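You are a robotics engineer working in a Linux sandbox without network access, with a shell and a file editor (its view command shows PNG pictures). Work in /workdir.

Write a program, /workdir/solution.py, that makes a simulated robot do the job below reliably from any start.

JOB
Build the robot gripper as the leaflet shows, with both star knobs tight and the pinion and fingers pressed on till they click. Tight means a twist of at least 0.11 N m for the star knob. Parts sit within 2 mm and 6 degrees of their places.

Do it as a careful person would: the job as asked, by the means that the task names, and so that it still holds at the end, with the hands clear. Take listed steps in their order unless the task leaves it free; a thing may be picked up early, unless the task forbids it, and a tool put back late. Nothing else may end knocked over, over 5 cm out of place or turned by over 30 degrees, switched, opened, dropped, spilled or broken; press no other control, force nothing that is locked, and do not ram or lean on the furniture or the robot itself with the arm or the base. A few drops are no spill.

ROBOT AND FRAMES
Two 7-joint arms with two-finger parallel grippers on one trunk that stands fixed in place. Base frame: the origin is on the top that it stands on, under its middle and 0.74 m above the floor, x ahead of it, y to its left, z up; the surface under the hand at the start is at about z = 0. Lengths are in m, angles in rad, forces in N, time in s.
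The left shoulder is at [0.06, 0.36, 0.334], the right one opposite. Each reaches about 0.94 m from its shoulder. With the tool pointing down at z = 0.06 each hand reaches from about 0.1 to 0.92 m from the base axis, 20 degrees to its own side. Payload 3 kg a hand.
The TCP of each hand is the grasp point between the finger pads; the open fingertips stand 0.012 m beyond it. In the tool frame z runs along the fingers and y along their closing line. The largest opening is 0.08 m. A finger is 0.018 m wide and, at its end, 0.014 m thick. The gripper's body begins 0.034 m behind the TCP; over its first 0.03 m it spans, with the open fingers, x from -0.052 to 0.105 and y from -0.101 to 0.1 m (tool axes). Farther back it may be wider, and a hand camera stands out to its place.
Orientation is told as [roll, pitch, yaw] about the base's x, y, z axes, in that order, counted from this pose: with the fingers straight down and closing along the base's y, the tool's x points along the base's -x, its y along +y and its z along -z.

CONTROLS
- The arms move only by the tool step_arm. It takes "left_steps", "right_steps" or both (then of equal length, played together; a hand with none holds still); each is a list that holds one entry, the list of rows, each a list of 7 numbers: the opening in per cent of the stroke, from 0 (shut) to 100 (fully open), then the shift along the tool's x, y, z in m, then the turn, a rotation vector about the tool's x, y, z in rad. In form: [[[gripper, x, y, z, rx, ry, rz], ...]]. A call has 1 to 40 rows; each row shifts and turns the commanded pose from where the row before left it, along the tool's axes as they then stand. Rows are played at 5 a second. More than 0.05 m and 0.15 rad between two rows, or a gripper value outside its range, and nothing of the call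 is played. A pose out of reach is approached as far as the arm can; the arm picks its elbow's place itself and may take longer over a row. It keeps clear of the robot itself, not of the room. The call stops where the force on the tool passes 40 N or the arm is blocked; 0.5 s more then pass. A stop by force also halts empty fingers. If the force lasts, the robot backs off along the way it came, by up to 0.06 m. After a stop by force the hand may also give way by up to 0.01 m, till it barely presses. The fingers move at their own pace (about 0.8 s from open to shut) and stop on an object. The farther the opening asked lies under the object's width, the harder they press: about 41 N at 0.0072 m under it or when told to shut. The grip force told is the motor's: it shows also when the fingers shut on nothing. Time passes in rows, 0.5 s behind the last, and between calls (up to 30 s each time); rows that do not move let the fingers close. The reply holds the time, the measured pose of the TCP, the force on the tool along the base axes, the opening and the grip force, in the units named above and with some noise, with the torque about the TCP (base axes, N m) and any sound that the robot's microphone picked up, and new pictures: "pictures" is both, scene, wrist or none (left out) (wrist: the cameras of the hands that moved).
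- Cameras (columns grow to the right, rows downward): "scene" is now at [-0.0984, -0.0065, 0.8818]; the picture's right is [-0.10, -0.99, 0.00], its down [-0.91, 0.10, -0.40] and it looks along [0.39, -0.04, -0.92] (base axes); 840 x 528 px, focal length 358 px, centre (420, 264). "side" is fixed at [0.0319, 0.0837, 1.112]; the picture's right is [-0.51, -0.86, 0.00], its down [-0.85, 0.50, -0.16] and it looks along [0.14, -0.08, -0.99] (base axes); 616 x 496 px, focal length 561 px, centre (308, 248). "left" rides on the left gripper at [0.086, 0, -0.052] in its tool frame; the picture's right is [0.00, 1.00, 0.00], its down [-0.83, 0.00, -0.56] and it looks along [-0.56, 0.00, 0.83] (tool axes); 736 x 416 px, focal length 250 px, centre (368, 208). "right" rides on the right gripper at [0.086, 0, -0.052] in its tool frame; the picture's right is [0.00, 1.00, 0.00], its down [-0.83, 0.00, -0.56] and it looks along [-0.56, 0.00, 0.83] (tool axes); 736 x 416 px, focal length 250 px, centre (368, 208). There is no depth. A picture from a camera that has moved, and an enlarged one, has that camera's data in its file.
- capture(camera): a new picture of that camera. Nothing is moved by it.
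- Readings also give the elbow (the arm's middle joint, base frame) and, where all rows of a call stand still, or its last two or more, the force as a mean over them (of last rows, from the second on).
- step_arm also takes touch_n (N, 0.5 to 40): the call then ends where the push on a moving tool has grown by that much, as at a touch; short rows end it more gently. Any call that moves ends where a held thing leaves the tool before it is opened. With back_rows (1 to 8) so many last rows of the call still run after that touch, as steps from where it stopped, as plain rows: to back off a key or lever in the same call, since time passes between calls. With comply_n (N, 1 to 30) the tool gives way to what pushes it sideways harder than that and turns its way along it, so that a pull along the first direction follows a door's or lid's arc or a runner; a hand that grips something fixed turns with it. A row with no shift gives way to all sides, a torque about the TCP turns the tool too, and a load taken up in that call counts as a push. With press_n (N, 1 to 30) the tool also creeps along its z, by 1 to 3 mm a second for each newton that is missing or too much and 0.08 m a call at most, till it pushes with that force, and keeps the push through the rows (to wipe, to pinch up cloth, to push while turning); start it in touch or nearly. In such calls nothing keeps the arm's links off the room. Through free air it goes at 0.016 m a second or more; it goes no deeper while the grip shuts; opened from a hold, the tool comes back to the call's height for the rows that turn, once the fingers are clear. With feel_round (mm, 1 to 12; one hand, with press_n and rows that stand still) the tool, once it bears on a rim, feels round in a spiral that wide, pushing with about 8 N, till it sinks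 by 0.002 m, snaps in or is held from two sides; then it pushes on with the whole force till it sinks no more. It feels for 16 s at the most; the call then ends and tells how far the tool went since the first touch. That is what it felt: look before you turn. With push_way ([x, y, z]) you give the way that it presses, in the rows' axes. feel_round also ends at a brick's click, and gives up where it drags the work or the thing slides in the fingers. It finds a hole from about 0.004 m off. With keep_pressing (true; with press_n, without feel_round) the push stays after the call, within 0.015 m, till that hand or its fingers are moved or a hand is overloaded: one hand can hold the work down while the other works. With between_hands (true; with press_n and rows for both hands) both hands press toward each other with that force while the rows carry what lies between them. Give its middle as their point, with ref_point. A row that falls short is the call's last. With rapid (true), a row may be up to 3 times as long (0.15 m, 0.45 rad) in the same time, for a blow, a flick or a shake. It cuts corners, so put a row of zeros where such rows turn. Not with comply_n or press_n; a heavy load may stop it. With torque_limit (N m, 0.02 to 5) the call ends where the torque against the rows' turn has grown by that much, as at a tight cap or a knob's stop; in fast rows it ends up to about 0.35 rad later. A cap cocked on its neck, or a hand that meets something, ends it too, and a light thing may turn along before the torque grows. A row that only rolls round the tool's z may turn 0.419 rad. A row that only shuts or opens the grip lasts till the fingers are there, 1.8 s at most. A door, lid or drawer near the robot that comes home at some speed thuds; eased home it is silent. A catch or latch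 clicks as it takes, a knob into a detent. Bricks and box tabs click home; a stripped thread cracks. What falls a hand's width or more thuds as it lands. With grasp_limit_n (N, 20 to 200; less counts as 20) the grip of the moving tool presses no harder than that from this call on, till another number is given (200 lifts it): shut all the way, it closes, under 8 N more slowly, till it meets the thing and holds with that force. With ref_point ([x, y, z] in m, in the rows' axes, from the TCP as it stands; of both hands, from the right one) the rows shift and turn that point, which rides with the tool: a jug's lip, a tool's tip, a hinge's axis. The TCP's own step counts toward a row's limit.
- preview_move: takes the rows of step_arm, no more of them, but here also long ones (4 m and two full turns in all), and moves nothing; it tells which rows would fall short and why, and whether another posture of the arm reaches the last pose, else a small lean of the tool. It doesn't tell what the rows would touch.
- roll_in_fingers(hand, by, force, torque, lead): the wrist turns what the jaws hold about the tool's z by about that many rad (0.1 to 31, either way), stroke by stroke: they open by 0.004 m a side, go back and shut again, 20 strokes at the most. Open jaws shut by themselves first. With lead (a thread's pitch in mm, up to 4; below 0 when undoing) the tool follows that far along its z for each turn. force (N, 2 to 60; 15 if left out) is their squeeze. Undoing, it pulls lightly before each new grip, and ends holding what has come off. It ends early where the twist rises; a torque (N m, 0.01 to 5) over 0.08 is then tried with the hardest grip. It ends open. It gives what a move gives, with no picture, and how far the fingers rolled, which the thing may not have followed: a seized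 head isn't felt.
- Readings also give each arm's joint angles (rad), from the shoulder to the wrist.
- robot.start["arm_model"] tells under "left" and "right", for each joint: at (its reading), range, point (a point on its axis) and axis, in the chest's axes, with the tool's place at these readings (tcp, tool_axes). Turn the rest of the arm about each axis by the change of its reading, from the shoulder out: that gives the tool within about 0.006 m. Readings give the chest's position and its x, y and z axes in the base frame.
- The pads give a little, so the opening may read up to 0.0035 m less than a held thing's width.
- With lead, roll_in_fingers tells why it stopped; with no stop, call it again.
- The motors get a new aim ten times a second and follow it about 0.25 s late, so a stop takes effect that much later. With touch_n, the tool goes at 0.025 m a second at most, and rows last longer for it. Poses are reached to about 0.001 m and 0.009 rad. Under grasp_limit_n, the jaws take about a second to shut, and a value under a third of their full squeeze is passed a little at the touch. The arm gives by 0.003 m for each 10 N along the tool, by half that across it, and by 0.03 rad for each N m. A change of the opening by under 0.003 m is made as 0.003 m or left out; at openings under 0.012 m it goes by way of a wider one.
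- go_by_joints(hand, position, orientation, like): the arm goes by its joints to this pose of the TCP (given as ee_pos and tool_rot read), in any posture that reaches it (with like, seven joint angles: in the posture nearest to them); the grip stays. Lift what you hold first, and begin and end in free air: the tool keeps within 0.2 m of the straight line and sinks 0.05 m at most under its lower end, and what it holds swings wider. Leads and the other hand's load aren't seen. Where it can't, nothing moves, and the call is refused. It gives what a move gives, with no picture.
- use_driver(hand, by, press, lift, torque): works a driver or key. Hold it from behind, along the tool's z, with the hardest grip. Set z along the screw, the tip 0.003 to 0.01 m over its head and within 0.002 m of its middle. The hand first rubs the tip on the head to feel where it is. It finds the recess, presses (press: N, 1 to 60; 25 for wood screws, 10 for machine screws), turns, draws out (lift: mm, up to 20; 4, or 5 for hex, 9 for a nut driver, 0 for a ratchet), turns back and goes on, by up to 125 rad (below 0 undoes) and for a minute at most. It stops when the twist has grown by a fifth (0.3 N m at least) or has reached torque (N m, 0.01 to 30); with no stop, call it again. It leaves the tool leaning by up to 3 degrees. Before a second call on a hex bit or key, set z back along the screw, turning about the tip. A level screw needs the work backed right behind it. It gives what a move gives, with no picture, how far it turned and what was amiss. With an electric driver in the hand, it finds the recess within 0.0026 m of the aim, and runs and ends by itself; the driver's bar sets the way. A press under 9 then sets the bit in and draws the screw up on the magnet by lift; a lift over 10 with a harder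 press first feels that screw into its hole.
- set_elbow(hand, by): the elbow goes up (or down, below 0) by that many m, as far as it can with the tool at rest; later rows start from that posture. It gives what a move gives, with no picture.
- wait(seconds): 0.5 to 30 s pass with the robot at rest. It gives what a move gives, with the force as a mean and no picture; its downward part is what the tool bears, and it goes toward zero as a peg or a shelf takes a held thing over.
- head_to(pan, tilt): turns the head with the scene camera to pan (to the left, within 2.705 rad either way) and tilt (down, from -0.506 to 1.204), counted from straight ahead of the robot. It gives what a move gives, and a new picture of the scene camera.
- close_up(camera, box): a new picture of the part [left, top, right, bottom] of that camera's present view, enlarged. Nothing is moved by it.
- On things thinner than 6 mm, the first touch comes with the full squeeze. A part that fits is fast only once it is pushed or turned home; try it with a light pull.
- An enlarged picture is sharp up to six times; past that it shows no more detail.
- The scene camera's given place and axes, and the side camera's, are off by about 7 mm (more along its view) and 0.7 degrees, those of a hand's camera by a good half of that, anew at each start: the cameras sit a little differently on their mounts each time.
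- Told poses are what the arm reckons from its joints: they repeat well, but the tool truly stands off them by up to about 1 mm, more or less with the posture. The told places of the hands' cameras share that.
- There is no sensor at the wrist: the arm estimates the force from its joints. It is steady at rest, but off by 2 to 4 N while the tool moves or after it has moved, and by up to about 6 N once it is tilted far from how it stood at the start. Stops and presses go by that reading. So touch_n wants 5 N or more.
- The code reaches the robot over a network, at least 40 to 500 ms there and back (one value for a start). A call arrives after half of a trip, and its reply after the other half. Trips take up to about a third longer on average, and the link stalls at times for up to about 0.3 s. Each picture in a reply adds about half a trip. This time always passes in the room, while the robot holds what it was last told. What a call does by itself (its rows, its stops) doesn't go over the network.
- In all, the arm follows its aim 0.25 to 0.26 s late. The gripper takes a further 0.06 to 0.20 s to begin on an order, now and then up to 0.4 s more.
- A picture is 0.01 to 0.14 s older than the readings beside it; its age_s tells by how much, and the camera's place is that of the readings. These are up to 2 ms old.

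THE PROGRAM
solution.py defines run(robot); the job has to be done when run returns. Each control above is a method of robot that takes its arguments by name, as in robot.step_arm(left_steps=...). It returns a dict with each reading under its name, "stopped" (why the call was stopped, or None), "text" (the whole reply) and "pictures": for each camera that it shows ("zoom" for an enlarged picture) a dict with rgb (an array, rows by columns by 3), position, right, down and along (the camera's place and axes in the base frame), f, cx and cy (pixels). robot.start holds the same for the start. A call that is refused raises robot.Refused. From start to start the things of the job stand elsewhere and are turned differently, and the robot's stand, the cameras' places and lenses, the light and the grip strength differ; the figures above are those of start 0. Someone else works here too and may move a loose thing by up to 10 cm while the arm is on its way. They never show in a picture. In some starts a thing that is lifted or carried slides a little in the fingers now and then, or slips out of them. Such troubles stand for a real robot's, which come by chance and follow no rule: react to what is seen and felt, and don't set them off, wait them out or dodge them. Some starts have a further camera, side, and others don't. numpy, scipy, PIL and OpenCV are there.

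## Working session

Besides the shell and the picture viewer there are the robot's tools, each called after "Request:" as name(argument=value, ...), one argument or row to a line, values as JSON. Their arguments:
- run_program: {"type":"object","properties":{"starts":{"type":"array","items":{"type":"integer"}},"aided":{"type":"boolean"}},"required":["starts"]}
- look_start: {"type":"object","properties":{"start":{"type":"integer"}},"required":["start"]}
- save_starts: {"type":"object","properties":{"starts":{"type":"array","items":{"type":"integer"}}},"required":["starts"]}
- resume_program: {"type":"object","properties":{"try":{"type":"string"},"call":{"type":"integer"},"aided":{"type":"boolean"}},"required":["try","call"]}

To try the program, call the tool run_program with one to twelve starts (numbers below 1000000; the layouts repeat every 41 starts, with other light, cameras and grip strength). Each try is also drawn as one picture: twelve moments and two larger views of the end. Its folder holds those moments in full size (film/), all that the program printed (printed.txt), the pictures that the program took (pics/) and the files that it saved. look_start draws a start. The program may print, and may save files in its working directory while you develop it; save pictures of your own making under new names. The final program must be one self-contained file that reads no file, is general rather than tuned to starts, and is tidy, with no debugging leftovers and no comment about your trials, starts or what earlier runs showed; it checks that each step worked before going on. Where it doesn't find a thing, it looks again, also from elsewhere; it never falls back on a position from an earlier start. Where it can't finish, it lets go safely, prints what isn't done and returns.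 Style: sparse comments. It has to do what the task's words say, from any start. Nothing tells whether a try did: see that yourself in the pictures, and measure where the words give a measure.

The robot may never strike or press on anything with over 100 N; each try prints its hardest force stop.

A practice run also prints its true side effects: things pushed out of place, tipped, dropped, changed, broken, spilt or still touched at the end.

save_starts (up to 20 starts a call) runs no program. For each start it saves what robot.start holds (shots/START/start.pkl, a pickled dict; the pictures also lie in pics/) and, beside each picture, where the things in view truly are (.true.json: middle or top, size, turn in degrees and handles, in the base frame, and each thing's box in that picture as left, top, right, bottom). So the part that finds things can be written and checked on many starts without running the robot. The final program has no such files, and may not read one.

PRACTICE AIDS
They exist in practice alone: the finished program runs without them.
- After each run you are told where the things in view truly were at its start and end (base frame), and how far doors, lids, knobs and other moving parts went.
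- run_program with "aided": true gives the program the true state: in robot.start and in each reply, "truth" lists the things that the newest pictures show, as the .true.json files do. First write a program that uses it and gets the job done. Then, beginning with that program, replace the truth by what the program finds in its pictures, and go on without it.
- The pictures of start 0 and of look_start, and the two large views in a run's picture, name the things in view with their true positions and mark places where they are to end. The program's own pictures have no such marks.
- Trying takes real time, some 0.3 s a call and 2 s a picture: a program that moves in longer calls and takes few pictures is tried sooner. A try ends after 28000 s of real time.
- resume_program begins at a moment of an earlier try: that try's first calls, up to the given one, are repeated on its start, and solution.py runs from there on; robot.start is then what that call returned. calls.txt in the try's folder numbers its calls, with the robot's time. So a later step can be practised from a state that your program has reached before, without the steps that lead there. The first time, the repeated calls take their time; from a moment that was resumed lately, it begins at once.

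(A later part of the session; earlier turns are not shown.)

```bash
cd /workdir && cat src/00_head.py src/10_shape.py src/15_parts.py
```

```text
"""Builds the robot gripper kit. Part frames and models are in mm, everything else in m."""
import itertools
import math
from collections import namedtuple
from functools import partial

import cv2
import numpy as np
from scipy.sparse.csgraph import dijkstra
from scipy.spatial import ConvexHull
from scipy.spatial.distance import cdist
from scipy.spatial.transform import Rotation

MM = 0.001
PI = math.pi
X, Y, Z = np.eye(3)
UP = Z
DOWN = np.diag([-1.0, 1.0, -1.0])
HANDS = ("left", "right")


# ---------------------------------------------------------------- poses

def pose(p=(0, 0, 0), R=None):
    T = np.eye(4)
    T[:3, 3] = p
    if R is not None:
        T[:3, :3] = R
    return T


def turn(v):
    return cv2.Rodrigues(np.array(v, float))[0]


def rotvec(R):
    return Rotation.from_matrix(R).as_rotvec()


def rz(a):
    return turn((0, 0, a))


def at(x=0.0, y=0.0, z=0.0, yaw=0.0):
    return pose(np.array([x, y, z]) * MM, rz(yaw))


def inv(T):
    return pose(-T[:3, :3].T @ T[:3, 3], T[:3, :3].T)


def put(T, P):
    return np.asarray(P) @ T[:3, :3].T + T[:3, 3]


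def nudge(T, d):
    """Shifts and turns T along its own axes."""
    return T @ pose(d[:3], turn(d[3:]))


def offset(A, B):
    """The nudge that takes A to B."""
    D = inv(A) @ B
    return np.r_[D[:3, 3], rotvec(D[:3, :3])]


def lifted(T, h):
    return pose(UP * h) @ T


def heading(T):
    return math.atan2(T[1, 0], T[0, 0])


def wrap(a, period=2 * PI):
    return (a + period / 2) % period - period / 2


def unit(v):
    return v / np.maximum(np.linalg.norm(v, axis=-1, keepdims=True), 1e-12)


def dist(a, b=0.0):
    return float(np.linalg.norm(np.asarray(a) - b))


# ---------------------------------------------------------------- part models

def rect(x0, x1, y0, y1, z, r=0.0, n=4):
    if not r:
        return np.array([[x1, y1, z], [x0, y1, z], [x0, y0, z], [x1, y0, z]], float)
    hubs = rect(x0 + r, x1 - r, y0 + r, y1 - r, z)
    arcs = [(k + np.linspace(0, 1, n + 1)) * PI / 2 for k in range(4)]
    return np.vstack([c + r * np.c_[np.cos(a), np.sin(a), 0 * a] for c, a in zip(hubs, arcs)])


def block(x0, x1, y0, y1, z0, z1, bevel=0.0, r=0.0):
    """Rings of a box whose top edge is bevelled inward (outward below 0, as at a hole's mouth)."""
    rings = [rect(x0, x1, y0, y1, z0, r), rect(x0, x1, y0, y1, z1 - abs(bevel), r)]
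    if bevel:
        rings.append(rect(x0 + bevel, x1 - bevel, y0 + bevel, y1 - bevel, z1, r and max(r - bevel, 0.3)))
    return rings


def lathe(x, y, profile, n=32):
    a = np.arange(n) * 2 * PI / n
    return [np.c_[x + r * np.cos(a), y + r * np.sin(a), z + 0 * a] for r, z in profile]


def planes(points):
    return np.unique(np.round(ConvexHull(points).equations, 7), axis=0)


def span(hull, P, D):
    """Where the rays P + t D enter and leave a convex hull."""
    gap = P @ hull[:, :3].T + hull[:, 3]
    rate = D @ hull[:, :3].T
    rate[np.abs(rate) < 1e-9] = 1e-9
    t = -gap / rate
    return np.where(rate < 0, t, -np.inf).max(1), np.where(rate > 0, t, np.inf).min(1)


class Shape:
    """A part as lofted solids and holes, with sample points along its edges."""

    def __init__(self, spacing=1.0, lobes=0):
        self.spacing, self.lobes, self.lumps, self.solids, self.holes, self.rows = spacing * MM, lobes, [], [], [], []

    def add(self, rings, hole=False, solid=True, mute=(), ribs=True, frame=None):
        V = np.array(rings) * MM
        W = np.roll(V, -1, 1)
        side = unit(np.cross(W[:-1] - V[:-1] + W[1:] - V[1:], V[1:] - V[:-1] + W[1:] - W[:-1]))
        cap = np.broadcast_to(UP, V[:1].shape)
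        faces = np.concatenate([-cap, -side if hole else side, cap])
        edges = [(V[k], W[k], faces[k], faces[k + 1]) for k in range(len(V)) if k not in mute]
        if ribs:
            edges += [(V[k - 1], V[k], np.roll(faces[k], 1, 0), faces[k]) for k in range(1, len(V))]
        F = np.eye(4) if frame is None else frame
        corners = put(F, V.reshape(-1, 3))
        if hole:
            self.holes.append(planes(corners))
        else:
            self.lumps.append(corners)
            self.solids += [(corners, planes(corners))] * solid
        for group in edges:
            for a, b, n1, n2 in zip(*group):
                n = max(1, round(dist(a, b) / self.spacing))
                for t in (np.arange(n) + 0.5) / n:
                    self.rows.append(np.r_[put(F, a + t * (b - a)), F[:3, :3] @ unit(b - a), F[:3, :3] @ n1,
                                           F[:3, :3] @ n2, dist(a, b) / n / MM, len(self.holes) * hole])
        return self

    def done(self):
        A = self.rows = np.array(self.rows)
        self.P, self.tangent, self.n1, self.n2 = A[:, 0:3], A[:, 3:6], A[:, 6:9], A[:, 9:12]
        self.length, self.hole = A[:, 12], A[:, 13]
        self.crease = (self.n1 * self.n2).sum(1) < 0.85
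        self.corners = np.vstack(self.lumps)
        self.low, self.high = self.corners.min(0), self.corners.max(0)
        self.middle = (self.low + self.high) / 2
        self.radius = dist(self.high, self.low) / 2
        return self

    def hides(self, P, eye):
        D = unit(eye - P)
        hidden = np.zeros(len(P), bool)
        for corners, hull in self.solids:
            hub = corners.mean(0)
            near = np.linalg.norm(np.cross(hub - P, D), axis=1) < np.linalg.norm(corners - hub, axis=1).max()
            near &= ~hidden
            enter, leave = span(hull + [0, 0, 0, 0.03 * MM], P[near], D[near])
            hidden[near] = leave > np.maximum(enter, 0.05 * MM)
        return hidden

    def outline(self, T, eye, others=()):
        """Indices of the samples that can be seen from eye."""
        e = put(inv(T), eye)
        f1, f2 = ((e - self.P) * self.n1).sum(1) > 0, ((e - self.P) * self.n2).sum(1) > 0
        idx = np.flatnonzero((f1 ^ f2) | (self.crease & f1 & f2))
        P = self.P[idx]
        for k, hull in enumerate(self.holes):
            inside = self.hole[idx] == k + 1
            D = unit(e - P[inside])
            P[inside] += D * np.clip(span(hull - [0, 0, 0, 0.01 * MM], P[inside], D)[1], 0, 0.05)[:, None]
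        seen = ~self.hides(P, e)
        for shape, S in others:
            seen[seen] = ~shape.hides(put(inv(S) @ T, P[seen]), put(inv(S), eye))
        return idx[seen]


def merged(members):
    """One shape from several (shape, frame)."""
    whole = Shape()
    for shape, T in members:
        rows = shape.rows.copy()
        rows[:, :12] = (rows[:, :12].reshape(-1, 3) @ T[:3, :3].T).reshape(-1, 12)
        rows[:, :3] += T[:3, 3]
        rows[:, 13] += (shape.hole > 0) * len(whole.holes)
        whole.rows += list(rows)
        whole.lumps += [put(T, corners) for corners in shape.lumps]
        whole.solids += [(put(T, corners), hull @ inv(T)) for corners, hull in shape.solids]
        whole.holes += [hull @ inv(T) for hull in shape.holes]
    return whole.done()


def body_shape():
    s = Shape(1.5).add(block(-74, 74, -28, 28, 1.3, 30, r=7))
    s.add(block(-30.3, 10.3, -10.3, 10.3, 3.6, 30, -1.2), hole=True)
    s.add(block(-48.4, -38.9, -10.3, 10.3, 30, 35, 1.2)).add(block(21.9, 48.4, -10.3, 10.3, 30, 35, 1.2))
    for F in (at(), at(yaw=PI)):
        s.add(block(-52, 52, 24.27, 28, 30, 37, 1.2), frame=F).add(block(48.3, 52, -24.3, 24.3, 30, 37, 1.2), frame=F)
        s.add(lathe(64, 0, [(2.5, 30), (2.5, 58.5), (1.5, 60)], 16), frame=F, mute=(1, 2))
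    return s.done()


def servo_shape():
    s = Shape().add(block(-20, 20, -10, 10, 0.6, 33.1, 0.6, 1.5)).add(block(-27, 27, -9, 9, 26, 28, r=2.2))
    s.add(lathe(10, 0, [(6.1, 33), (6.1, 33.9)]), mute=(0,))
    s.add(lathe(10, 0, [(3, 34), (3, 40), (2.12, 40.9)], 24), mute=(0,))
    s.add(block(-20.1, 20.1, -10.1, 10.1, 11.6, 24.7, r=1.5), solid=False, ribs=False)
    for x, y in itertools.product((-24.05, 24.05), (-5, 5)):
        s.add(lathe(x, y, [(1.92, 28), (1.92, 28.05)], 16), solid=False, mute=(0,), ribs=False)
    return s.done()


def pinion_shape():
    def tooth(root, waist, tip, z):
        half = np.array([[13.3, tip, z], [11.65, waist, z], [10.1, root, z]])
        return np.vstack([half, half[::-1] * [1, -1, 1]])

    s = Shape(lobes=16).add(lathe(0, 0, [(10.1, 0), (10.1, 8)]), mute=(0,), ribs=False)
    s.add(lathe(0, 0, [(3.06, 0), (3.06, 8)]), hole=True, mute=(0,), ribs=False)
    for k in range(16):
        s.add([tooth(1.19, 1.14, 0.35, 0), tooth(1.19, 1.14, 0.35, 6.4), tooth(0.39, 0.39, 0.15, 8)],
              frame=at(yaw=k * PI / 8), mute=(1,))
    return s.done()


def rack_shape():
    def tooth(root, tip, z):
        return np.array([[tip, 8.25, z], [-tip, 8.25, z], [-root, 5.1, z], [root, 5.1, z]])

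    s = Shape().add(block(-36, 36, -5.1, 5.1, 0.5, 17)).add(block(24, 36, -3.5, 3.5, 17, 23.9))
    s.add(block(25.5, 34.5, -3.5, 3.5, 23.9, 35.9, 1.1))
    for k in range(14):
        s.add([tooth(1.9, 0.44, 0.5), tooth(1.9, 0.44, 15.6), tooth(0.66, 0.1, 17.2)],
              frame=at((k - 6.5) * 1.5 * PI), mute=(1,))
    return s.done()


def spacer_shape():
    s = Shape().add(lathe(0, 0, [(6, 0.45), (6, 17.7), (5.7, 18)], 48), mute=(1,))
    return s.add(lathe(0, 0, [(2.85, 0), (2.85, 17.16), (3.69, 18)]), hole=True, mute=(0,), ribs=False).done()


def cover_shape():
    s = Shape(1.5).add(block(-74, 74, -28, 28, 0.05, 5, r=7))
    for F in (at(), at(yaw=PI)):
        s.add(lathe(64, 0, [(2.84, 0), (2.84, 4.2), (3.65, 5)], 24), hole=True, ribs=False, mute=(0,), frame=F)
        s.add(block(10.5, 49.6, -23, -15.1, 0, 5, -0.84), hole=True, mute=(0,), frame=F)
    return s.done()


def knob_shape():
    def star(valley, flank, spread, peak, z):
        a = (np.arange(6)[:, None] * PI / 3 + [-PI / 6, -spread, 0, spread]).ravel()
        r = np.tile([valley, flank, peak, flank], 6)
        return np.c_[r * np.cos(a), r * np.sin(a), z + 0 * a]

    s = Shape(lobes=6).add([star(8.48, 9.23, 0.315, 10.49, 4.2), star(8.48, 9.23, 0.315, 10.49, 12.4),
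                            star(8.3, 9.43, 0.258, 9.83, 13)], solid=False, mute=(1,))
    s.add(lathe(0, 0, [(8.2, 4.2), (8.2, 12.95)], 12), mute=(0, 1), ribs=False)
    s.add(lathe(0, 0, [(6, 0), (6, 4.2)], 12), mute=(0, 1), ribs=False)
    return s.add(lathe(0, 0, [(2.8, 0), (2.8, 12.43), (3.37, 13)]), hole=True, mute=(0,), ribs=False).done()


def finger_shape():
    s = Shape().add(block(-8.5, 8.5, -8, 26.5, 0, 16, 0.8)).add(block(-4, 4, -7, 7, 16, 56, 1.4))
    socket = pose((0, 19 * MM, 0), turn((0, PI, 0)))
    return s.add(block(-4.62, 4.62, -3.63, 3.63, -12, 0, -1.04), hole=True, frame=socket).done()


def tip_shape():
    s = Shape().add(block(-7.33, 7.33, -10.3, 10.3, 0, 28, 1.45, 2.6))
    return s.add(block(-4.2, 4.2, -7.2, 7.2, -24, 0, -1.0), hole=True, frame=pose(R=turn((0, PI, 0)))).done()


SHAPES = {"body": body_shape(), "servo": servo_shape(), "pinion": pinion_shape(), "rack": rack_shape(),
          "spacer": spacer_shape(), "cover": cover_shape(), "knob": knob_shape(), "finger": finger_shape(),
          "tip": tip_shape()}

JAW = (Shape(3).add([rect(-9.3, 9.3, 0.2, 16, -4.5), rect(-9.3, 9.3, 0.2, 14.5, 12.3)])
       .add([rect(-10, 10, 10, 29, -40), rect(-10, 10, 14, 28, -20), rect(-9.3, 9.3, 8, 16, -4.5)]).done())
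BULK = {"body": [(-74, 74, -28, 28, 0, 37), (61.5, 66.5, -2.5, 2.5, 37, 60), (-66.5, -61.5, -2.5, 2.5, 37, 60)],
        "servo": [(-27, 27, -10, 10, 0, 34), (7, 13, -3, 3, 34, 41)],
        "pinion": [(-12.5, 12.5, -12.5, 12.5, 0, 8)],
        "rack": [(-36, 36, -5.1, 8.3, 0, 17), (24, 36, -3.5, 3.5, 17, 36)],
        "spacer": [(-6, 6, -6, 6, 0, 18)],
        "cover": [(-74, 74, -28, 28, 0, 5)],
        "knob": [(-10, 10, -10, 10, 0, 13)],
        "finger": [(-8.5, 8.5, -8, 26.5, 0, 16), (-4, 4, -7, 7, 16, 56)],
        "tip": [(-7.4, 7.4, -10.3, 10.3, 0, 28)]}
SPINS = {"pinion": 16, "spacer": 16, "knob": 6, "tip": 2, "cover": 2}
SIDES = {"servo": (Y, -Y, X, -X, -Z), "pinion": (X + Y / 5, -Z), "rack": (Y, -Y, -Z), "spacer": (X,), "knob": (Y, -Z),
         "finger": (X, -X, Y, -Y), "tip": (X, Y, -Z)}


def grounded(shape, T, height=0.0):
    """T, raised or lowered till the shape's lowest corner is at that height."""
    return lifted(T, height - put(T, shape.corners)[:, 2].min())


def rests(kind):
    """The poses in which a part can lie on the table, upright first."""
    shape, bulk = SHAPES[kind], np.array(BULK[kind]).reshape(-1, 3, 2) * MM
    centre = np.average(bulk.mean(2), 0, np.diff(bulk).prod((1, 2)))
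    hull = planes(shape.corners)
    feet = centre - (hull[:, :3] @ centre + hull[:, 3])[:, None] * hull[:, :3]
    stable = hull[(feet @ hull[:, :3].T + hull[:, 3]).max(1) < 1e-6]
    found = [at(z=12), at()] if kind == "cover" else [at()]
    for side in SIDES.get(kind, ()):
        *down, height = stable[(stable[:, :3] @ side).argmin()]
        found.append(pose(-height * UP, Rotation.align_vectors([-UP], [down])[0].as_matrix()))
    return found


RESTS = {kind: rests(kind) for kind in SHAPES}
```

```bash
cd /workdir && cat src/20_fit.py src/25_find.py
```

```text
# ---------------------------------------------------------------- fitting models to pictures

class View:
    """A picture, its camera's true pose (x right, y down, z along) and the shapes that screen things in it."""

    def __init__(self, picture, mount=np.zeros(6), tool=None, screens=()):
        self.rgb, self.tool, self.screens, self.maps = picture["rgb"], tool, list(screens), {}
        self.told = pose(picture["position"], Rotation.from_matrix(
            np.c_[picture["right"], picture["down"], picture["along"]]).as_matrix())
        self.f, self.c = picture["f"], np.array([picture["cx"], picture["cy"]]) - 0.5
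        self.size = np.array(self.rgb.shape[1::-1])
        self.lab = cv2.cvtColor(cv2.GaussianBlur(self.rgb.astype(np.float32) / 255, (0, 0), 0.9), cv2.COLOR_RGB2LAB)
        self.remount(mount)
        self.slack = 0.03

    def remount(self, mount):
        self.T = nudge(self.told, mount)
        self.eye = self.T[:3, 3]

    def project(self, P):
        Q = (np.asarray(P) - self.eye) @ self.T[:3, :3]
        return self.c + self.f * Q[..., :2] / np.maximum(Q[..., 2:], 1e-3)

    def ground(self, uv, z=0.0):
        """Where the rays through these pixels meet the height z."""
        q = (np.asarray(uv, float) - self.c) / self.f
        D = q[..., :1] * self.T[:3, 0] + q[..., 1:] * self.T[:3, 1] + self.T[:3, 2]
        return self.eye + D * (z - self.eye[2]) / np.minimum(D[..., 2:], -1e-3)

    def scale(self, P):
        """Pixels per metre at P."""
        return self.f / np.maximum((np.asarray(P) - self.eye) @ self.T[:3, 2], 1e-3)

    def shows(self, uv, margin=0.0):
        return ((uv > margin) & (uv < self.size - 1 - margin)).all(-1)

    def edges(self, shape, T, margin=4):
        """The model's visible samples: index, pixel, direction across the edge and weight."""
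        idx = shape.outline(T, self.eye, self.screens)
        P = put(T, shape.P[idx])
        uv = self.project(P)
        along = self.project(P + 1e-4 * shape.tangent[idx] @ T[:3, :3].T) - uv
        weight = shape.length[idx] * np.minimum(1, np.linalg.norm(along, axis=1) / (1e-4 * self.scale(P)))
        keep = self.shows(uv, margin)
        return idx[keep], uv[keep], (unit(along)[:, ::-1] * [1, -1])[keep], weight[keep]


class Match:
    """The picture edges found within reach of a model's edges."""

    def __init__(self, view, shape, T, reach):
        idx, uv, normal, weight = view.edges(shape, T)
        self.view, self.total, self.px = view, weight.sum(), float(view.scale(put(T, shape.middle)))
        window = max(reach * self.px, 1.5)
        s = np.arange(-math.ceil(window) - 2, math.ceil(window) + 2.1, 0.5)
        strength = np.zeros((len(idx), len(s) - 2))
        if len(idx):
            line = uv[:, None] + s[:, None] * normal[:, None]
            side = (normal[:, ::-1] * [1, -1])[:, None]
            colour = sum(cv2.remap(view.lab, (line + k * side).astype(np.float32), None, cv2.INTER_CUBIC,
                                   borderMode=cv2.BORDER_REPLICATE) for k in (-1.5, 0, 1.5)) / 3
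            strength = np.linalg.norm(colour[:, 2:] - colour[:, :-2], axis=2)
        a, b, c, s = strength[:, :-2], strength[:, 1:-1], strength[:, 2:], s[2:-2]
        merit = np.where((b >= a) & (b > c) & (np.abs(s) <= window + 0.5), b / (b + 2) * np.exp(-(s / window) ** 2), 0)
        rows, k = np.arange(len(idx)), merit.argmax(1)
        a, b, c = a[rows, k], b[rows, k], c[rows, k]
        shift = s[k] + 0.25 * (a - c) / np.minimum(a - 2 * b + c, -1e-6)
        ok = (merit[rows, k] > 0) & (b > 0.45)
        self.idx, self.P, self.normal = idx[ok], shape.P[idx[ok]], normal[ok]
        self.level = ((uv * normal).sum(1) + shift)[ok]
        self.weight = (weight * b ** 2 / (b ** 2 + 1))[ok]

    def errors(self, T):
        return ((self.view.project(put(T, self.P)) * self.normal).sum(1) - self.level) / self.px

    def support(self, T, tolerance=0.15 * MM):
        return float(self.weight @ np.exp(-(self.errors(T) / max(tolerance, 0.8 / self.px)) ** 2))


def solve(errors, weight, x, sigma, tolerance, rounds=3):
    """Robust least squares, with x held near 0 by a prior of that sigma."""
    free = np.flatnonzero(sigma)
    for _ in range(rounds):
        e = errors(x)
        J = np.stack([(errors(x + 1e-6 * (np.arange(len(x)) == i)) - e) / 1e-6 for i in free], 1)
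        w = weight / (1 + (e / tolerance) ** 2) ** 2 / (0.25 * MM) ** 2
        prior = 1 / np.asarray(sigma)[free] ** 2
        x = x.copy()
        x[free] -= np.linalg.solve(J.T * w @ J + np.diag(prior), J.T @ (w * e) + prior * x[free])
    return x


def refine(views, shape, T0, sigma, start=None, reaches=(0.9, 0.5, 0.3, 0.2)):
    """The pose near T0 that best fits the edges, and the share of the model's edges that it explains."""
    x = np.zeros(6) if start is None else offset(T0, start) * (np.asarray(sigma) > 0)
    for reach in np.array(reaches) * MM:
        found = [Match(v, shape, nudge(T0, x), reach) for v in views]
        weight = np.concatenate([m.weight for m in found])
        if len(weight) < 10:
            return T0, 0.0
        tolerance = max(reach * 0.6, 0.7 / min(m.px for m in found))
        x = solve(lambda y: np.concatenate([m.errors(nudge(T0, y)) for m in found]), weight, x, sigma, tolerance)
    T = nudge(T0, x)
    return T, sum(m.support(T) for m in found) / sum(m.total for m in found)


def edge_maps(view, grain, P):
    """Edge strength in 8 directions, on a copy of the picture with pixels of about that grain."""
    k = min(1.0, 1.2 ** -round(math.log(grain * float(view.scale(P)), 1.2)))
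    if k not in view.maps:
        lab = cv2.resize(view.lab, None, fx=k, fy=k, interpolation=cv2.INTER_AREA)
        gx, gy = cv2.Sobel(lab, -1, 1, 0) / 8, cv2.Sobel(lab, -1, 0, 1) / 8
        xx, xy, yy = (np.einsum("ijk,ijk->ij", a, b) for a, b in ((gx, gx), (gx, gy), (gy, gy)))
        raw = np.sqrt(np.abs([xx * math.cos(a) ** 2 + xy * math.sin(2 * a) + yy * math.sin(a) ** 2
                              for a in np.arange(8) * PI / 8]))
        net = np.maximum(raw - 0.7 * np.roll(raw, 4, 0), 0)
        view.maps[k] = np.pad(net / (net + 2.5), ((0, 0), (1, 1), (1, 1)))
    return view.maps[k], k


def sweep(view, shape, T0, ranges, grain, keep):
    """Tries a grid of nudges of T0 and gives the best few distinct poses."""
    idx, uv, normal, weight = view.edges(shape, T0, margin=-20)
    if len(idx) < 10:
        return []
    pick = np.searchsorted(np.cumsum(weight), (np.arange(260) + 0.5) / 260 * weight.sum())
    P, uv, normal = shape.P[idx[pick]], uv[pick], normal[pick]
    maps, k = edge_maps(view, grain, put(T0, shape.middle))
    J = np.stack([view.project(put(nudge(T0, d), P)) - uv for d in np.eye(6) * 1e-4]) * 1e4 * k
    steps = 1.5 / np.maximum(np.sqrt((J ** 2).sum(2).mean(1)), 1e-6)
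    axes = [np.linspace(-r, r, 2 * math.ceil(r / s) + 1) for r, s in zip(ranges, steps)]
    grid = np.stack(np.meshgrid(*axes, indexing="ij"), -1).reshape(-1, 6).astype(np.float32)
    way = np.round(np.arctan2(normal[:, 1], normal[:, 0]) * 8 / PI).astype(int) % 8
    base, J = ((uv + 0.5) * k + 1).astype(np.float32), J.astype(np.float32)
    score = np.concatenate([
        maps[way, np.clip((base[:, 1] + g @ J[..., 1]).astype(np.int32), 0, maps.shape[1] - 1),
             np.clip((base[:, 0] + g @ J[..., 0]).astype(np.int32), 0, maps.shape[2] - 1)].mean(1)
        for g in np.array_split(grid, len(grid) // 2000 + 1)])
    best = []
    while len(best) < keep and score.max() > (0.8 * best[0][0] if best else 0):
        i = score.argmax()
        best.append((score[i], nudge(T0, grid[i].astype(float))))
        score[(np.abs(grid - grid[i]) <= 1.6 * steps).all(1)] = 0
    return [T for _, T in best]


def locate(view, shape, T0, ranges, sigma, grain=0.5 * MM, keep=3):
    fits = [refine([view], shape, T0, sigma, T) for T in sweep(view, shape, T0, ranges, grain, keep)]
    return max(fits, key=lambda f: f[1], default=(T0, 0.0))


def hand_eye(views, shape, T0):
    """A camera's error of mounting, and the pose of a thing on the table that it saw from several sides."""
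    def errors(x):
        return np.concatenate([m.errors(m.view.T @ inv(nudge(m.view.told, x[6:])) @ nudge(T0, x[:6])) for m in found])

    x, sigma = np.zeros(12), [0.05, 0.05, 0, 0, 0, 0.3] + [0.005] * 3 + [0.01] * 3
    for reach, lean, enough in ((0.018, 0.01, 2), (0.003, 0.003, 3), (0.002, 0.003, 3)):
        found = []
        for view in views:
            view.remount(x[6:])
            T = nudge(T0, x[:6])
            for r in (reach, 0.002):
                T, quality = locate(view, shape, T, (r, r, 0.7 * r, 0, 0, 3.5 * r), (0.02, 0.02, 0.01, lean, lean, 0.1),
                                    max(r / 15, 0.5 * MM))
            note("  calibration view", round(quality, 2), np.round(offset(nudge(T0, x[:6]), T) * 1000, 1))  #DEV
            if quality > 0.45:
                found.append(Match(view, shape, T, 0.2 * MM))
        if len(found) < enough:
            return None
        for tolerance in (0.05, 0.003, 0.001):
            x = solve(errors, np.concatenate([m.weight for m in found]) / 20, x, sigma, tolerance)
        note("  mount", np.round(x[6:] * 1000, 2), "residual", np.round(np.median(np.abs(errors(x))) * 1000, 3))  #DEV
    return (x[6:], nudge(T0, x[:6])) if np.median(np.abs(errors(x))) < 0.5 * MM else None


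# ---------------------------------------------------------------- finding things by colour and outline

PAINT = {"body": "grey pale", "servo": "grey", "pinion": "yellow", "rack": "blue", "spacer": "grey", "cover": "green",
         "knob": "grey", "finger": "orange", "tip": "red"}


def tints(view):
    L = np.log(cv2.GaussianBlur(view.rgb.astype(np.float32), (0, 0), 1.0) + 6)
    return np.dstack([L[..., 0] - L[..., 1], L[..., 2] - L[..., 1], L.mean(2)])


def table_tone(view):
    """The tint of the table between the arms."""
    P = np.array(list(itertools.product(np.linspace(0.15, 0.35, 30), np.linspace(-0.2, 0.2, 30), [0])))
    return np.median(sample(tints(view), view.project(P)), 0)


def sample(image, uv):
    h, w = image.shape[:2]
    return image[np.clip(uv[..., 1] + 0.5, 0, h - 1).astype(int), np.clip(uv[..., 0] + 0.5, 0, w - 1).astype(int)]


def colours(view, tone):
    """Masks of the colours in a picture, judged against the table."""
    F = tints(view)
    some = F[::4, ::4].reshape(-1, 3)
    for radius in (0.08, 0.05, 0.04):
        near = some[np.linalg.norm(some[:, :2] - tone[:2], axis=1) < radius]
        tone = np.median(near, 0) if len(near) > 500 else tone
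    u, v, light = np.moveaxis(F - tone, 2, 0)
    wood = (np.hypot(u - 0.01, v + 0.01) < 0.075) & (light > -1.0)
    card = ~wood & (v < -0.04) & (v > -0.4) & (u > 0.04) & (u < 0.26)
    grey = (v > 0.09) & (u > -0.35) & (u < 0.6 * v - 0.06) | (light < -1.2) & (np.abs(u) < 0.3)
    return {"wood": wood, "card": card, "brown": wood | card, "dark": light < -0.7, "dim": light < -0.1,
            "odd": (np.hypot(u, v) > 0.15) | (light < -1.0), "grey": grey, "pale": grey & (light > -0.5),
            "yellow": (v < -0.55) & (u < 0.25) & (u > -0.2), "orange": (v < -0.4) & (u > 0.25),
            "red": (u > 0.65) & (v > -0.25), "green": (u < -0.5) & (v < 0.15), "blue": (u < -0.32) & (v > 0.45),
            "purple": (u > 0.1) & (v > 0.8)}


def disc(radius):
    return cv2.getStructuringElement(cv2.MORPH_ELLIPSE, (2 * round(radius) + 1,) * 2)


def silhouette(view, shape, T, size, corner=0, k=1.0):
    mask = np.zeros(size, np.uint8)
    for lump in shape.lumps:
        uv = np.clip((view.project(put(T, lump)) - corner + 0.5) * k - 0.5, -4000, 4000)
        cv2.fillConvexPoly(mask, cv2.convexHull(np.round(uv * 16).astype(np.int32)), 1, cv2.LINE_8, 4)
    return mask


def islands(view, mask, wood, least, most, shore):
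    """The patches of the mask that lie on the table and whose area is in that range, with their places."""
    px = float(view.scale(view.ground(view.size / 2)))
    mask = cv2.morphologyEx(mask.astype(np.uint8), cv2.MORPH_CLOSE, disc(min(1.5 * MM * px, 10)))
    _, labels, stats, middles = cv2.connectedComponentsWithStats(mask)
    for n, (area, middle) in enumerate(zip(stats[1:, 4], middles[1:]), 1):
        P = view.ground(middle, 0.01)
        px = float(view.scale(P))
        if least < area / px ** 2 < most and -0.08 < P[0] < 0.72 and dist(P, view.eye) < 1.3:
            patch = (labels == n).astype(np.uint8)
            inner, outer = (cv2.dilate(patch, np.ones((2 * round(r * px) + 1,) * 2)) for r in (0.004, 0.009))
            if wood[outer > inner].sum() > shore * (outer > inner).sum():
                yield patch, P


def guesses(view, patch, P, shape, ways, spins):
    """(overlap, index of the resting way, pose) for the poses whose outline best covers the patch."""
    px = float(view.scale(P))
    k = min(1.0, 24 / (shape.radius * px))
    pad = round(2.6 * shape.radius * px)
    x, y, w, h = cv2.boundingRect(patch)
    field = cv2.resize(np.pad(patch[y:y + h, x:x + w], pad).astype(np.float32), None, fx=k, fy=k,
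                       interpolation=cv2.INTER_AREA)
    found = []
    for n, rest in enumerate(ways):
        period = 2 * PI / (spins if abs(rest[2, 2]) > 0.999 else 1)
        for yaw in np.arange(0, period - 0.01, PI / 12):
            T = pose(R=rz(yaw)) @ rest
            middle = put(T, shape.middle)
            T[:3, 3] += view.ground(view.project(P), middle[2]) - middle
            corner = view.project(P) - pad / 2
            stamp = silhouette(view, shape, T, (round(pad * k),) * 2, corner, k).astype(np.float32)
            _, common, _, place = cv2.minMaxLoc(cv2.GaussianBlur(cv2.matchTemplate(field, stamp, cv2.TM_CCORR), (3, 3), 0))
            shift = np.array(place) / k + [x - pad, y - pad] - corner
            T[:3, 3] += view.ground(view.project(P) + shift, middle[2]) - put(T, shape.middle)
            found.append((common / (field.sum() + stamp.sum() - common), n, T))
    return sorted(found, key=lambda g: -g[0])


def slide(view, shape, T, reach, spin, sink=0.0003, keep=3):
    """Fits a thing that lies on the table; a wheel on its rim may have rolled by any angle."""
    frame = pose(put(T, shape.middle))
    L = inv(frame) @ T
    rolls = np.arange(6) * PI / 3 / shape.lobes if shape.lobes and abs(T[2, 2]) < 0.5 else [0]
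    found, quality = max((locate(view, merged([(shape, L @ at(yaw=roll))]), frame, (reach, reach, 0, 0, 0, spin),
                                 (0.01, 0.01, sink, 0, 0, 2 * spin), max(0.5 * MM, reach / 12), keep) for roll in rolls),
                         key=lambda fit: fit[1])
    return found @ L, quality


def triangulate(steep, low, shape, T, spin):
    """Betters a pose found in a steep view by a second view from low down."""
    frame = pose(put(T, shape.middle))
    L = inv(frame) @ T
    shape = merged([(shape, L)])
    near, quality = locate(low, shape, frame, (0.002, 0.002, 0, 0, 0, 0), (0.003, 0.003, 0, 0, 0, spin))
    if quality < 0.15:
        return T, quality
    found = [Match(steep, shape, frame, 0.2 * MM), Match(low, shape, near, 0.2 * MM)]
    x = solve(lambda y: np.concatenate([m.errors(nudge(frame, y)) for m in found]),
              np.concatenate([m.weight / m.weight.sum() * 20 for m in found]), np.zeros(6),
              (0.01, 0.01, 0.001, 0, 0, spin), 0.002)
    note("  low", round(quality, 2), mm(offset(frame, near)), "joint", mm(x))  #DEV
    return nudge(frame, x) @ L, quality


def spot(view, masks, kind, shape=None):
    """(merit, pose) for each part of that kind in the picture, the best first."""
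    paints = [masks[paint] for paint in PAINT[kind].split()] if shape is None else [~masks["wood"]]
    shape = shape or SHAPES[kind]
    sizes = np.sort(shape.high - shape.low)
    # Bare metal mirrors the table, so a spacer's patch shows only a bit of it.
    shiny = kind == "spacer"
    limits = (sizes[0] * sizes[1] * (0.08 if shiny else 0.4), sizes[1] * sizes[2] * (1.5 if shiny else 4.5),
              0.65 if shiny else 0.35)
    found = []
    for patch, P in (island for mask in paints for island in islands(view, mask, masks["wood"], *limits)):
        dark, dim = (masks[shade][patch > 0].mean() for shade in ("dark", "dim"))
        if {"servo": dark < 0.45, "knob": dim < 0.6, "spacer": dark > 0.45}.get(kind):
            continue
        options = guesses(view, patch, P, shape, RESTS[kind], 48 if shiny else SPINS.get(kind, 1))
        tried, fits = [], []
        for overlap, n, T in options:
            angles = [dist(offset(T, S)[3:]) for m, S in tried if m == n]
            if shiny:
                skip = any(not 0.3 < a < PI - 0.3 for a in angles)
            else:
                skip = overlap < max(0.45, options[0][0] - 0.15) or len(angles) == 3 or min(angles, default=1) < 0.3
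            if not skip:
                tried.append((n, T))
                spin = 0.3 * n if shiny else min(0.2, 1.2 * PI / SPINS.get(kind, 1))
                T, quality = slide(view, shape, T, 0.007 if shiny else 0.002 + shape.radius / 20, spin, keep=2)
                in_view = view.shows(view.project(put(T, shape.P))).mean()
                fits.append((quality * in_view ** 2 * (1 if shiny else min(1, overlap / 0.8)) * (1 if n else 1.1), T))
                note("      guess", kind, np.round(P[:2], 3), n, round(float(overlap), 2), round(quality, 2)) if VERBOSE else None  #DEV
        found += sorted(fits, key=lambda f: -f[0])[:1]
    found.sort(key=lambda f: -f[0])
    middles = [put(T, shape.middle) for _, T in found]
    return [f for k, f in enumerate(found) if all(dist(middles[k], P) > 0.008 for P in middles[:k])]


def paint(masks, kind):
    """Where a picture has a part's own colour."""
    dark = {"servo": masks["dark"] & ~masks["brown"] | masks["purple"], "knob": masks["grey"] & masks["dim"]}
    return dark.get(kind, masks[PAINT[kind]])


def strays(view, masks, kind, known):
    """The pixels of each patch of a part's colour that these (shape, pose) don't account for."""
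    mask, px = paint(masks, kind).astype(np.uint8), float(view.scale(view.ground(view.size / 2, 0.05)))
    mask = cv2.morphologyEx(mask, cv2.MORPH_CLOSE, disc(MM * px))
    for shape, T in known:
        mask[cv2.dilate(silhouette(view, shape, T, mask.shape), disc(MM * px)) > 0] = 0
    count, labels = cv2.connectedComponents(cv2.morphologyEx(mask, cv2.MORPH_OPEN, disc(2 * MM * px)))
    patches = [np.argwhere(labels == n)[::5, ::-1] for n in range(1, count)]
    return [uv for uv in patches if 80 * MM ** 2 < 5 * len(uv) / px ** 2 < 5 * SHAPES[kind].radius ** 2
            and (kind != "servo" or sample(masks["purple"], uv).mean() > 0.03)]


def far_edge(view, masks):
    """How far ahead the table ends and the wall begins."""
    xs, found = np.arange(0.4, 1.0, 0.004), []
    for y in np.arange(-0.5, 0.61, 0.025):
        uv = view.project(np.c_[xs, y + 0 * xs, 0 * xs])
        wood, grey = sample(masks["wood"], uv), sample(masks["grey"], uv)
        found += [xs[k] for k in range(3, len(xs) - 8) if wood[k - 3:k].all() and grey[k + 1:k + 8].all()][-1:]
    found = np.array(found)
    agreed = [x for x in found if (np.abs(found - x) < 0.015).sum() > 5]
    return np.median(found[np.abs(found - max(agreed)) < 0.03]) if agreed else 0.6


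def pairs(a, b, across, n):
    """Points on both sides of the line from a to b."""
    return np.stack([np.linspace(a, b, n) + s * np.array(across) for s in (-1, 1)], 1)


def leaflet_marks(d):
    lines = [pairs((0, -200, 0), (0, 200, 0), (-d, 0, 0), 40)]
    lines += [pairs((4, s * 210, 11), (30, s * 210, 82), (0, s * d, 0), 5) for s in (1, -1)]
    face = pairs((8, -200, 22), (8, 200, 22), (0, 0, 0), 20)
    return [(np.vstack(lines), "grey", "wood", 1.0), (face, "wood", "wood", -1.0)]


def carton_marks(d):
    ring = np.stack([lathe(27, 0, [(54.5 + s * d, 140)], 24)[0] for s in (-1, 1)], 1)
    foot = [pairs((-95, s * 105, 0), (95, s * 105, 0), (0, s * d, 0), 10) for s in (1, -1)]
    foot += [pairs((-105, -95, 0), (-105, 95, 0), (-d, 0, 0), 10)]
    return [(ring, "orange", "brown", 1.0), (np.vstack(foot), "card", "wood", 0.5)]


def probe(view, masks, marks, middle, reach, step):
    """The score and (x, y, heading) of the best place within reach for a thing whose colour changes at the marks."""
    xs, ys, yaws = (c + np.linspace(-r, r, 2 * math.ceil(r / s) + 1) for c, r, s in zip(middle, reach, step))
    places = np.array(list(itertools.product(xs, ys, [0])))
    scores = np.zeros((len(yaws), len(places)))
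    for score, yaw in zip(scores, yaws):
        for points, inner, outer, weight in marks:
            uv = view.project(places[:, None, None] + points * MM @ rz(yaw).T)
            hit = sample(masks[inner], uv[:, :, 0]) & sample(masks[outer], uv[:, :, 1]) & view.shows(uv).all(2)
            score += weight * hit.mean(1)
    k, n = np.nonzero(scores > scores.max() - 0.012)
    return scores.max(), np.median(np.c_[places[n, :2], yaws[k]], 0)


class Bulky:
    """A leaflet on its stand, or the stack of cartons."""

    def __init__(self, kind, place):
        self.kind, self.T, self.source = kind, pose((*place[:2], 0), rz(place[2])), None
        self.marks = leaflet_marks if kind == "leaflet" else carton_marks

    def boxes(self):
        if self.kind == "carton":
            return [box(self.T, -112, 112, -112, 112, 0, 140)]
        return [box(self.T @ pose(R=turn((0, 0.35, 0))), 0, 60, -210, 210, 0, 282), box(self.T, 97, 193, -210, 210, 0, 265)]

    def refit(self, view, masks):
        score, place = probe(view, masks, self.marks(3), (*self.T[:2, 3], heading(self.T)), (0.02, 0.02, 0.06),
                             (0.002, 0.004, 0.01))
        note("  refit", self.kind, round(score, 2), mm(place - (*self.T[:2, 3], heading(self.T))))  #DEV
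        if score > 0.15:
            self.T, self.source = pose((*place[:2], 0), rz(place[2])), view


def bulky_things(view, masks):
    """(score, thing) for the leaflets and cartons in a wide picture."""
    found = []
    for kind, marks, step in (("leaflet", leaflet_marks, (0.01, 0.02, 0.05)), ("carton", carton_marks, (0.015, 0.015, 0.1))):
        for y in np.arange(-1.0, 1.1, 0.25):
            score, place = probe(view, masks, marks(9), (0.47, y, 0), (0.16, 0.13, 0.2), step)
            if score > 0.35:
                found.append((score, Bulky(kind, place)))
    return found
```

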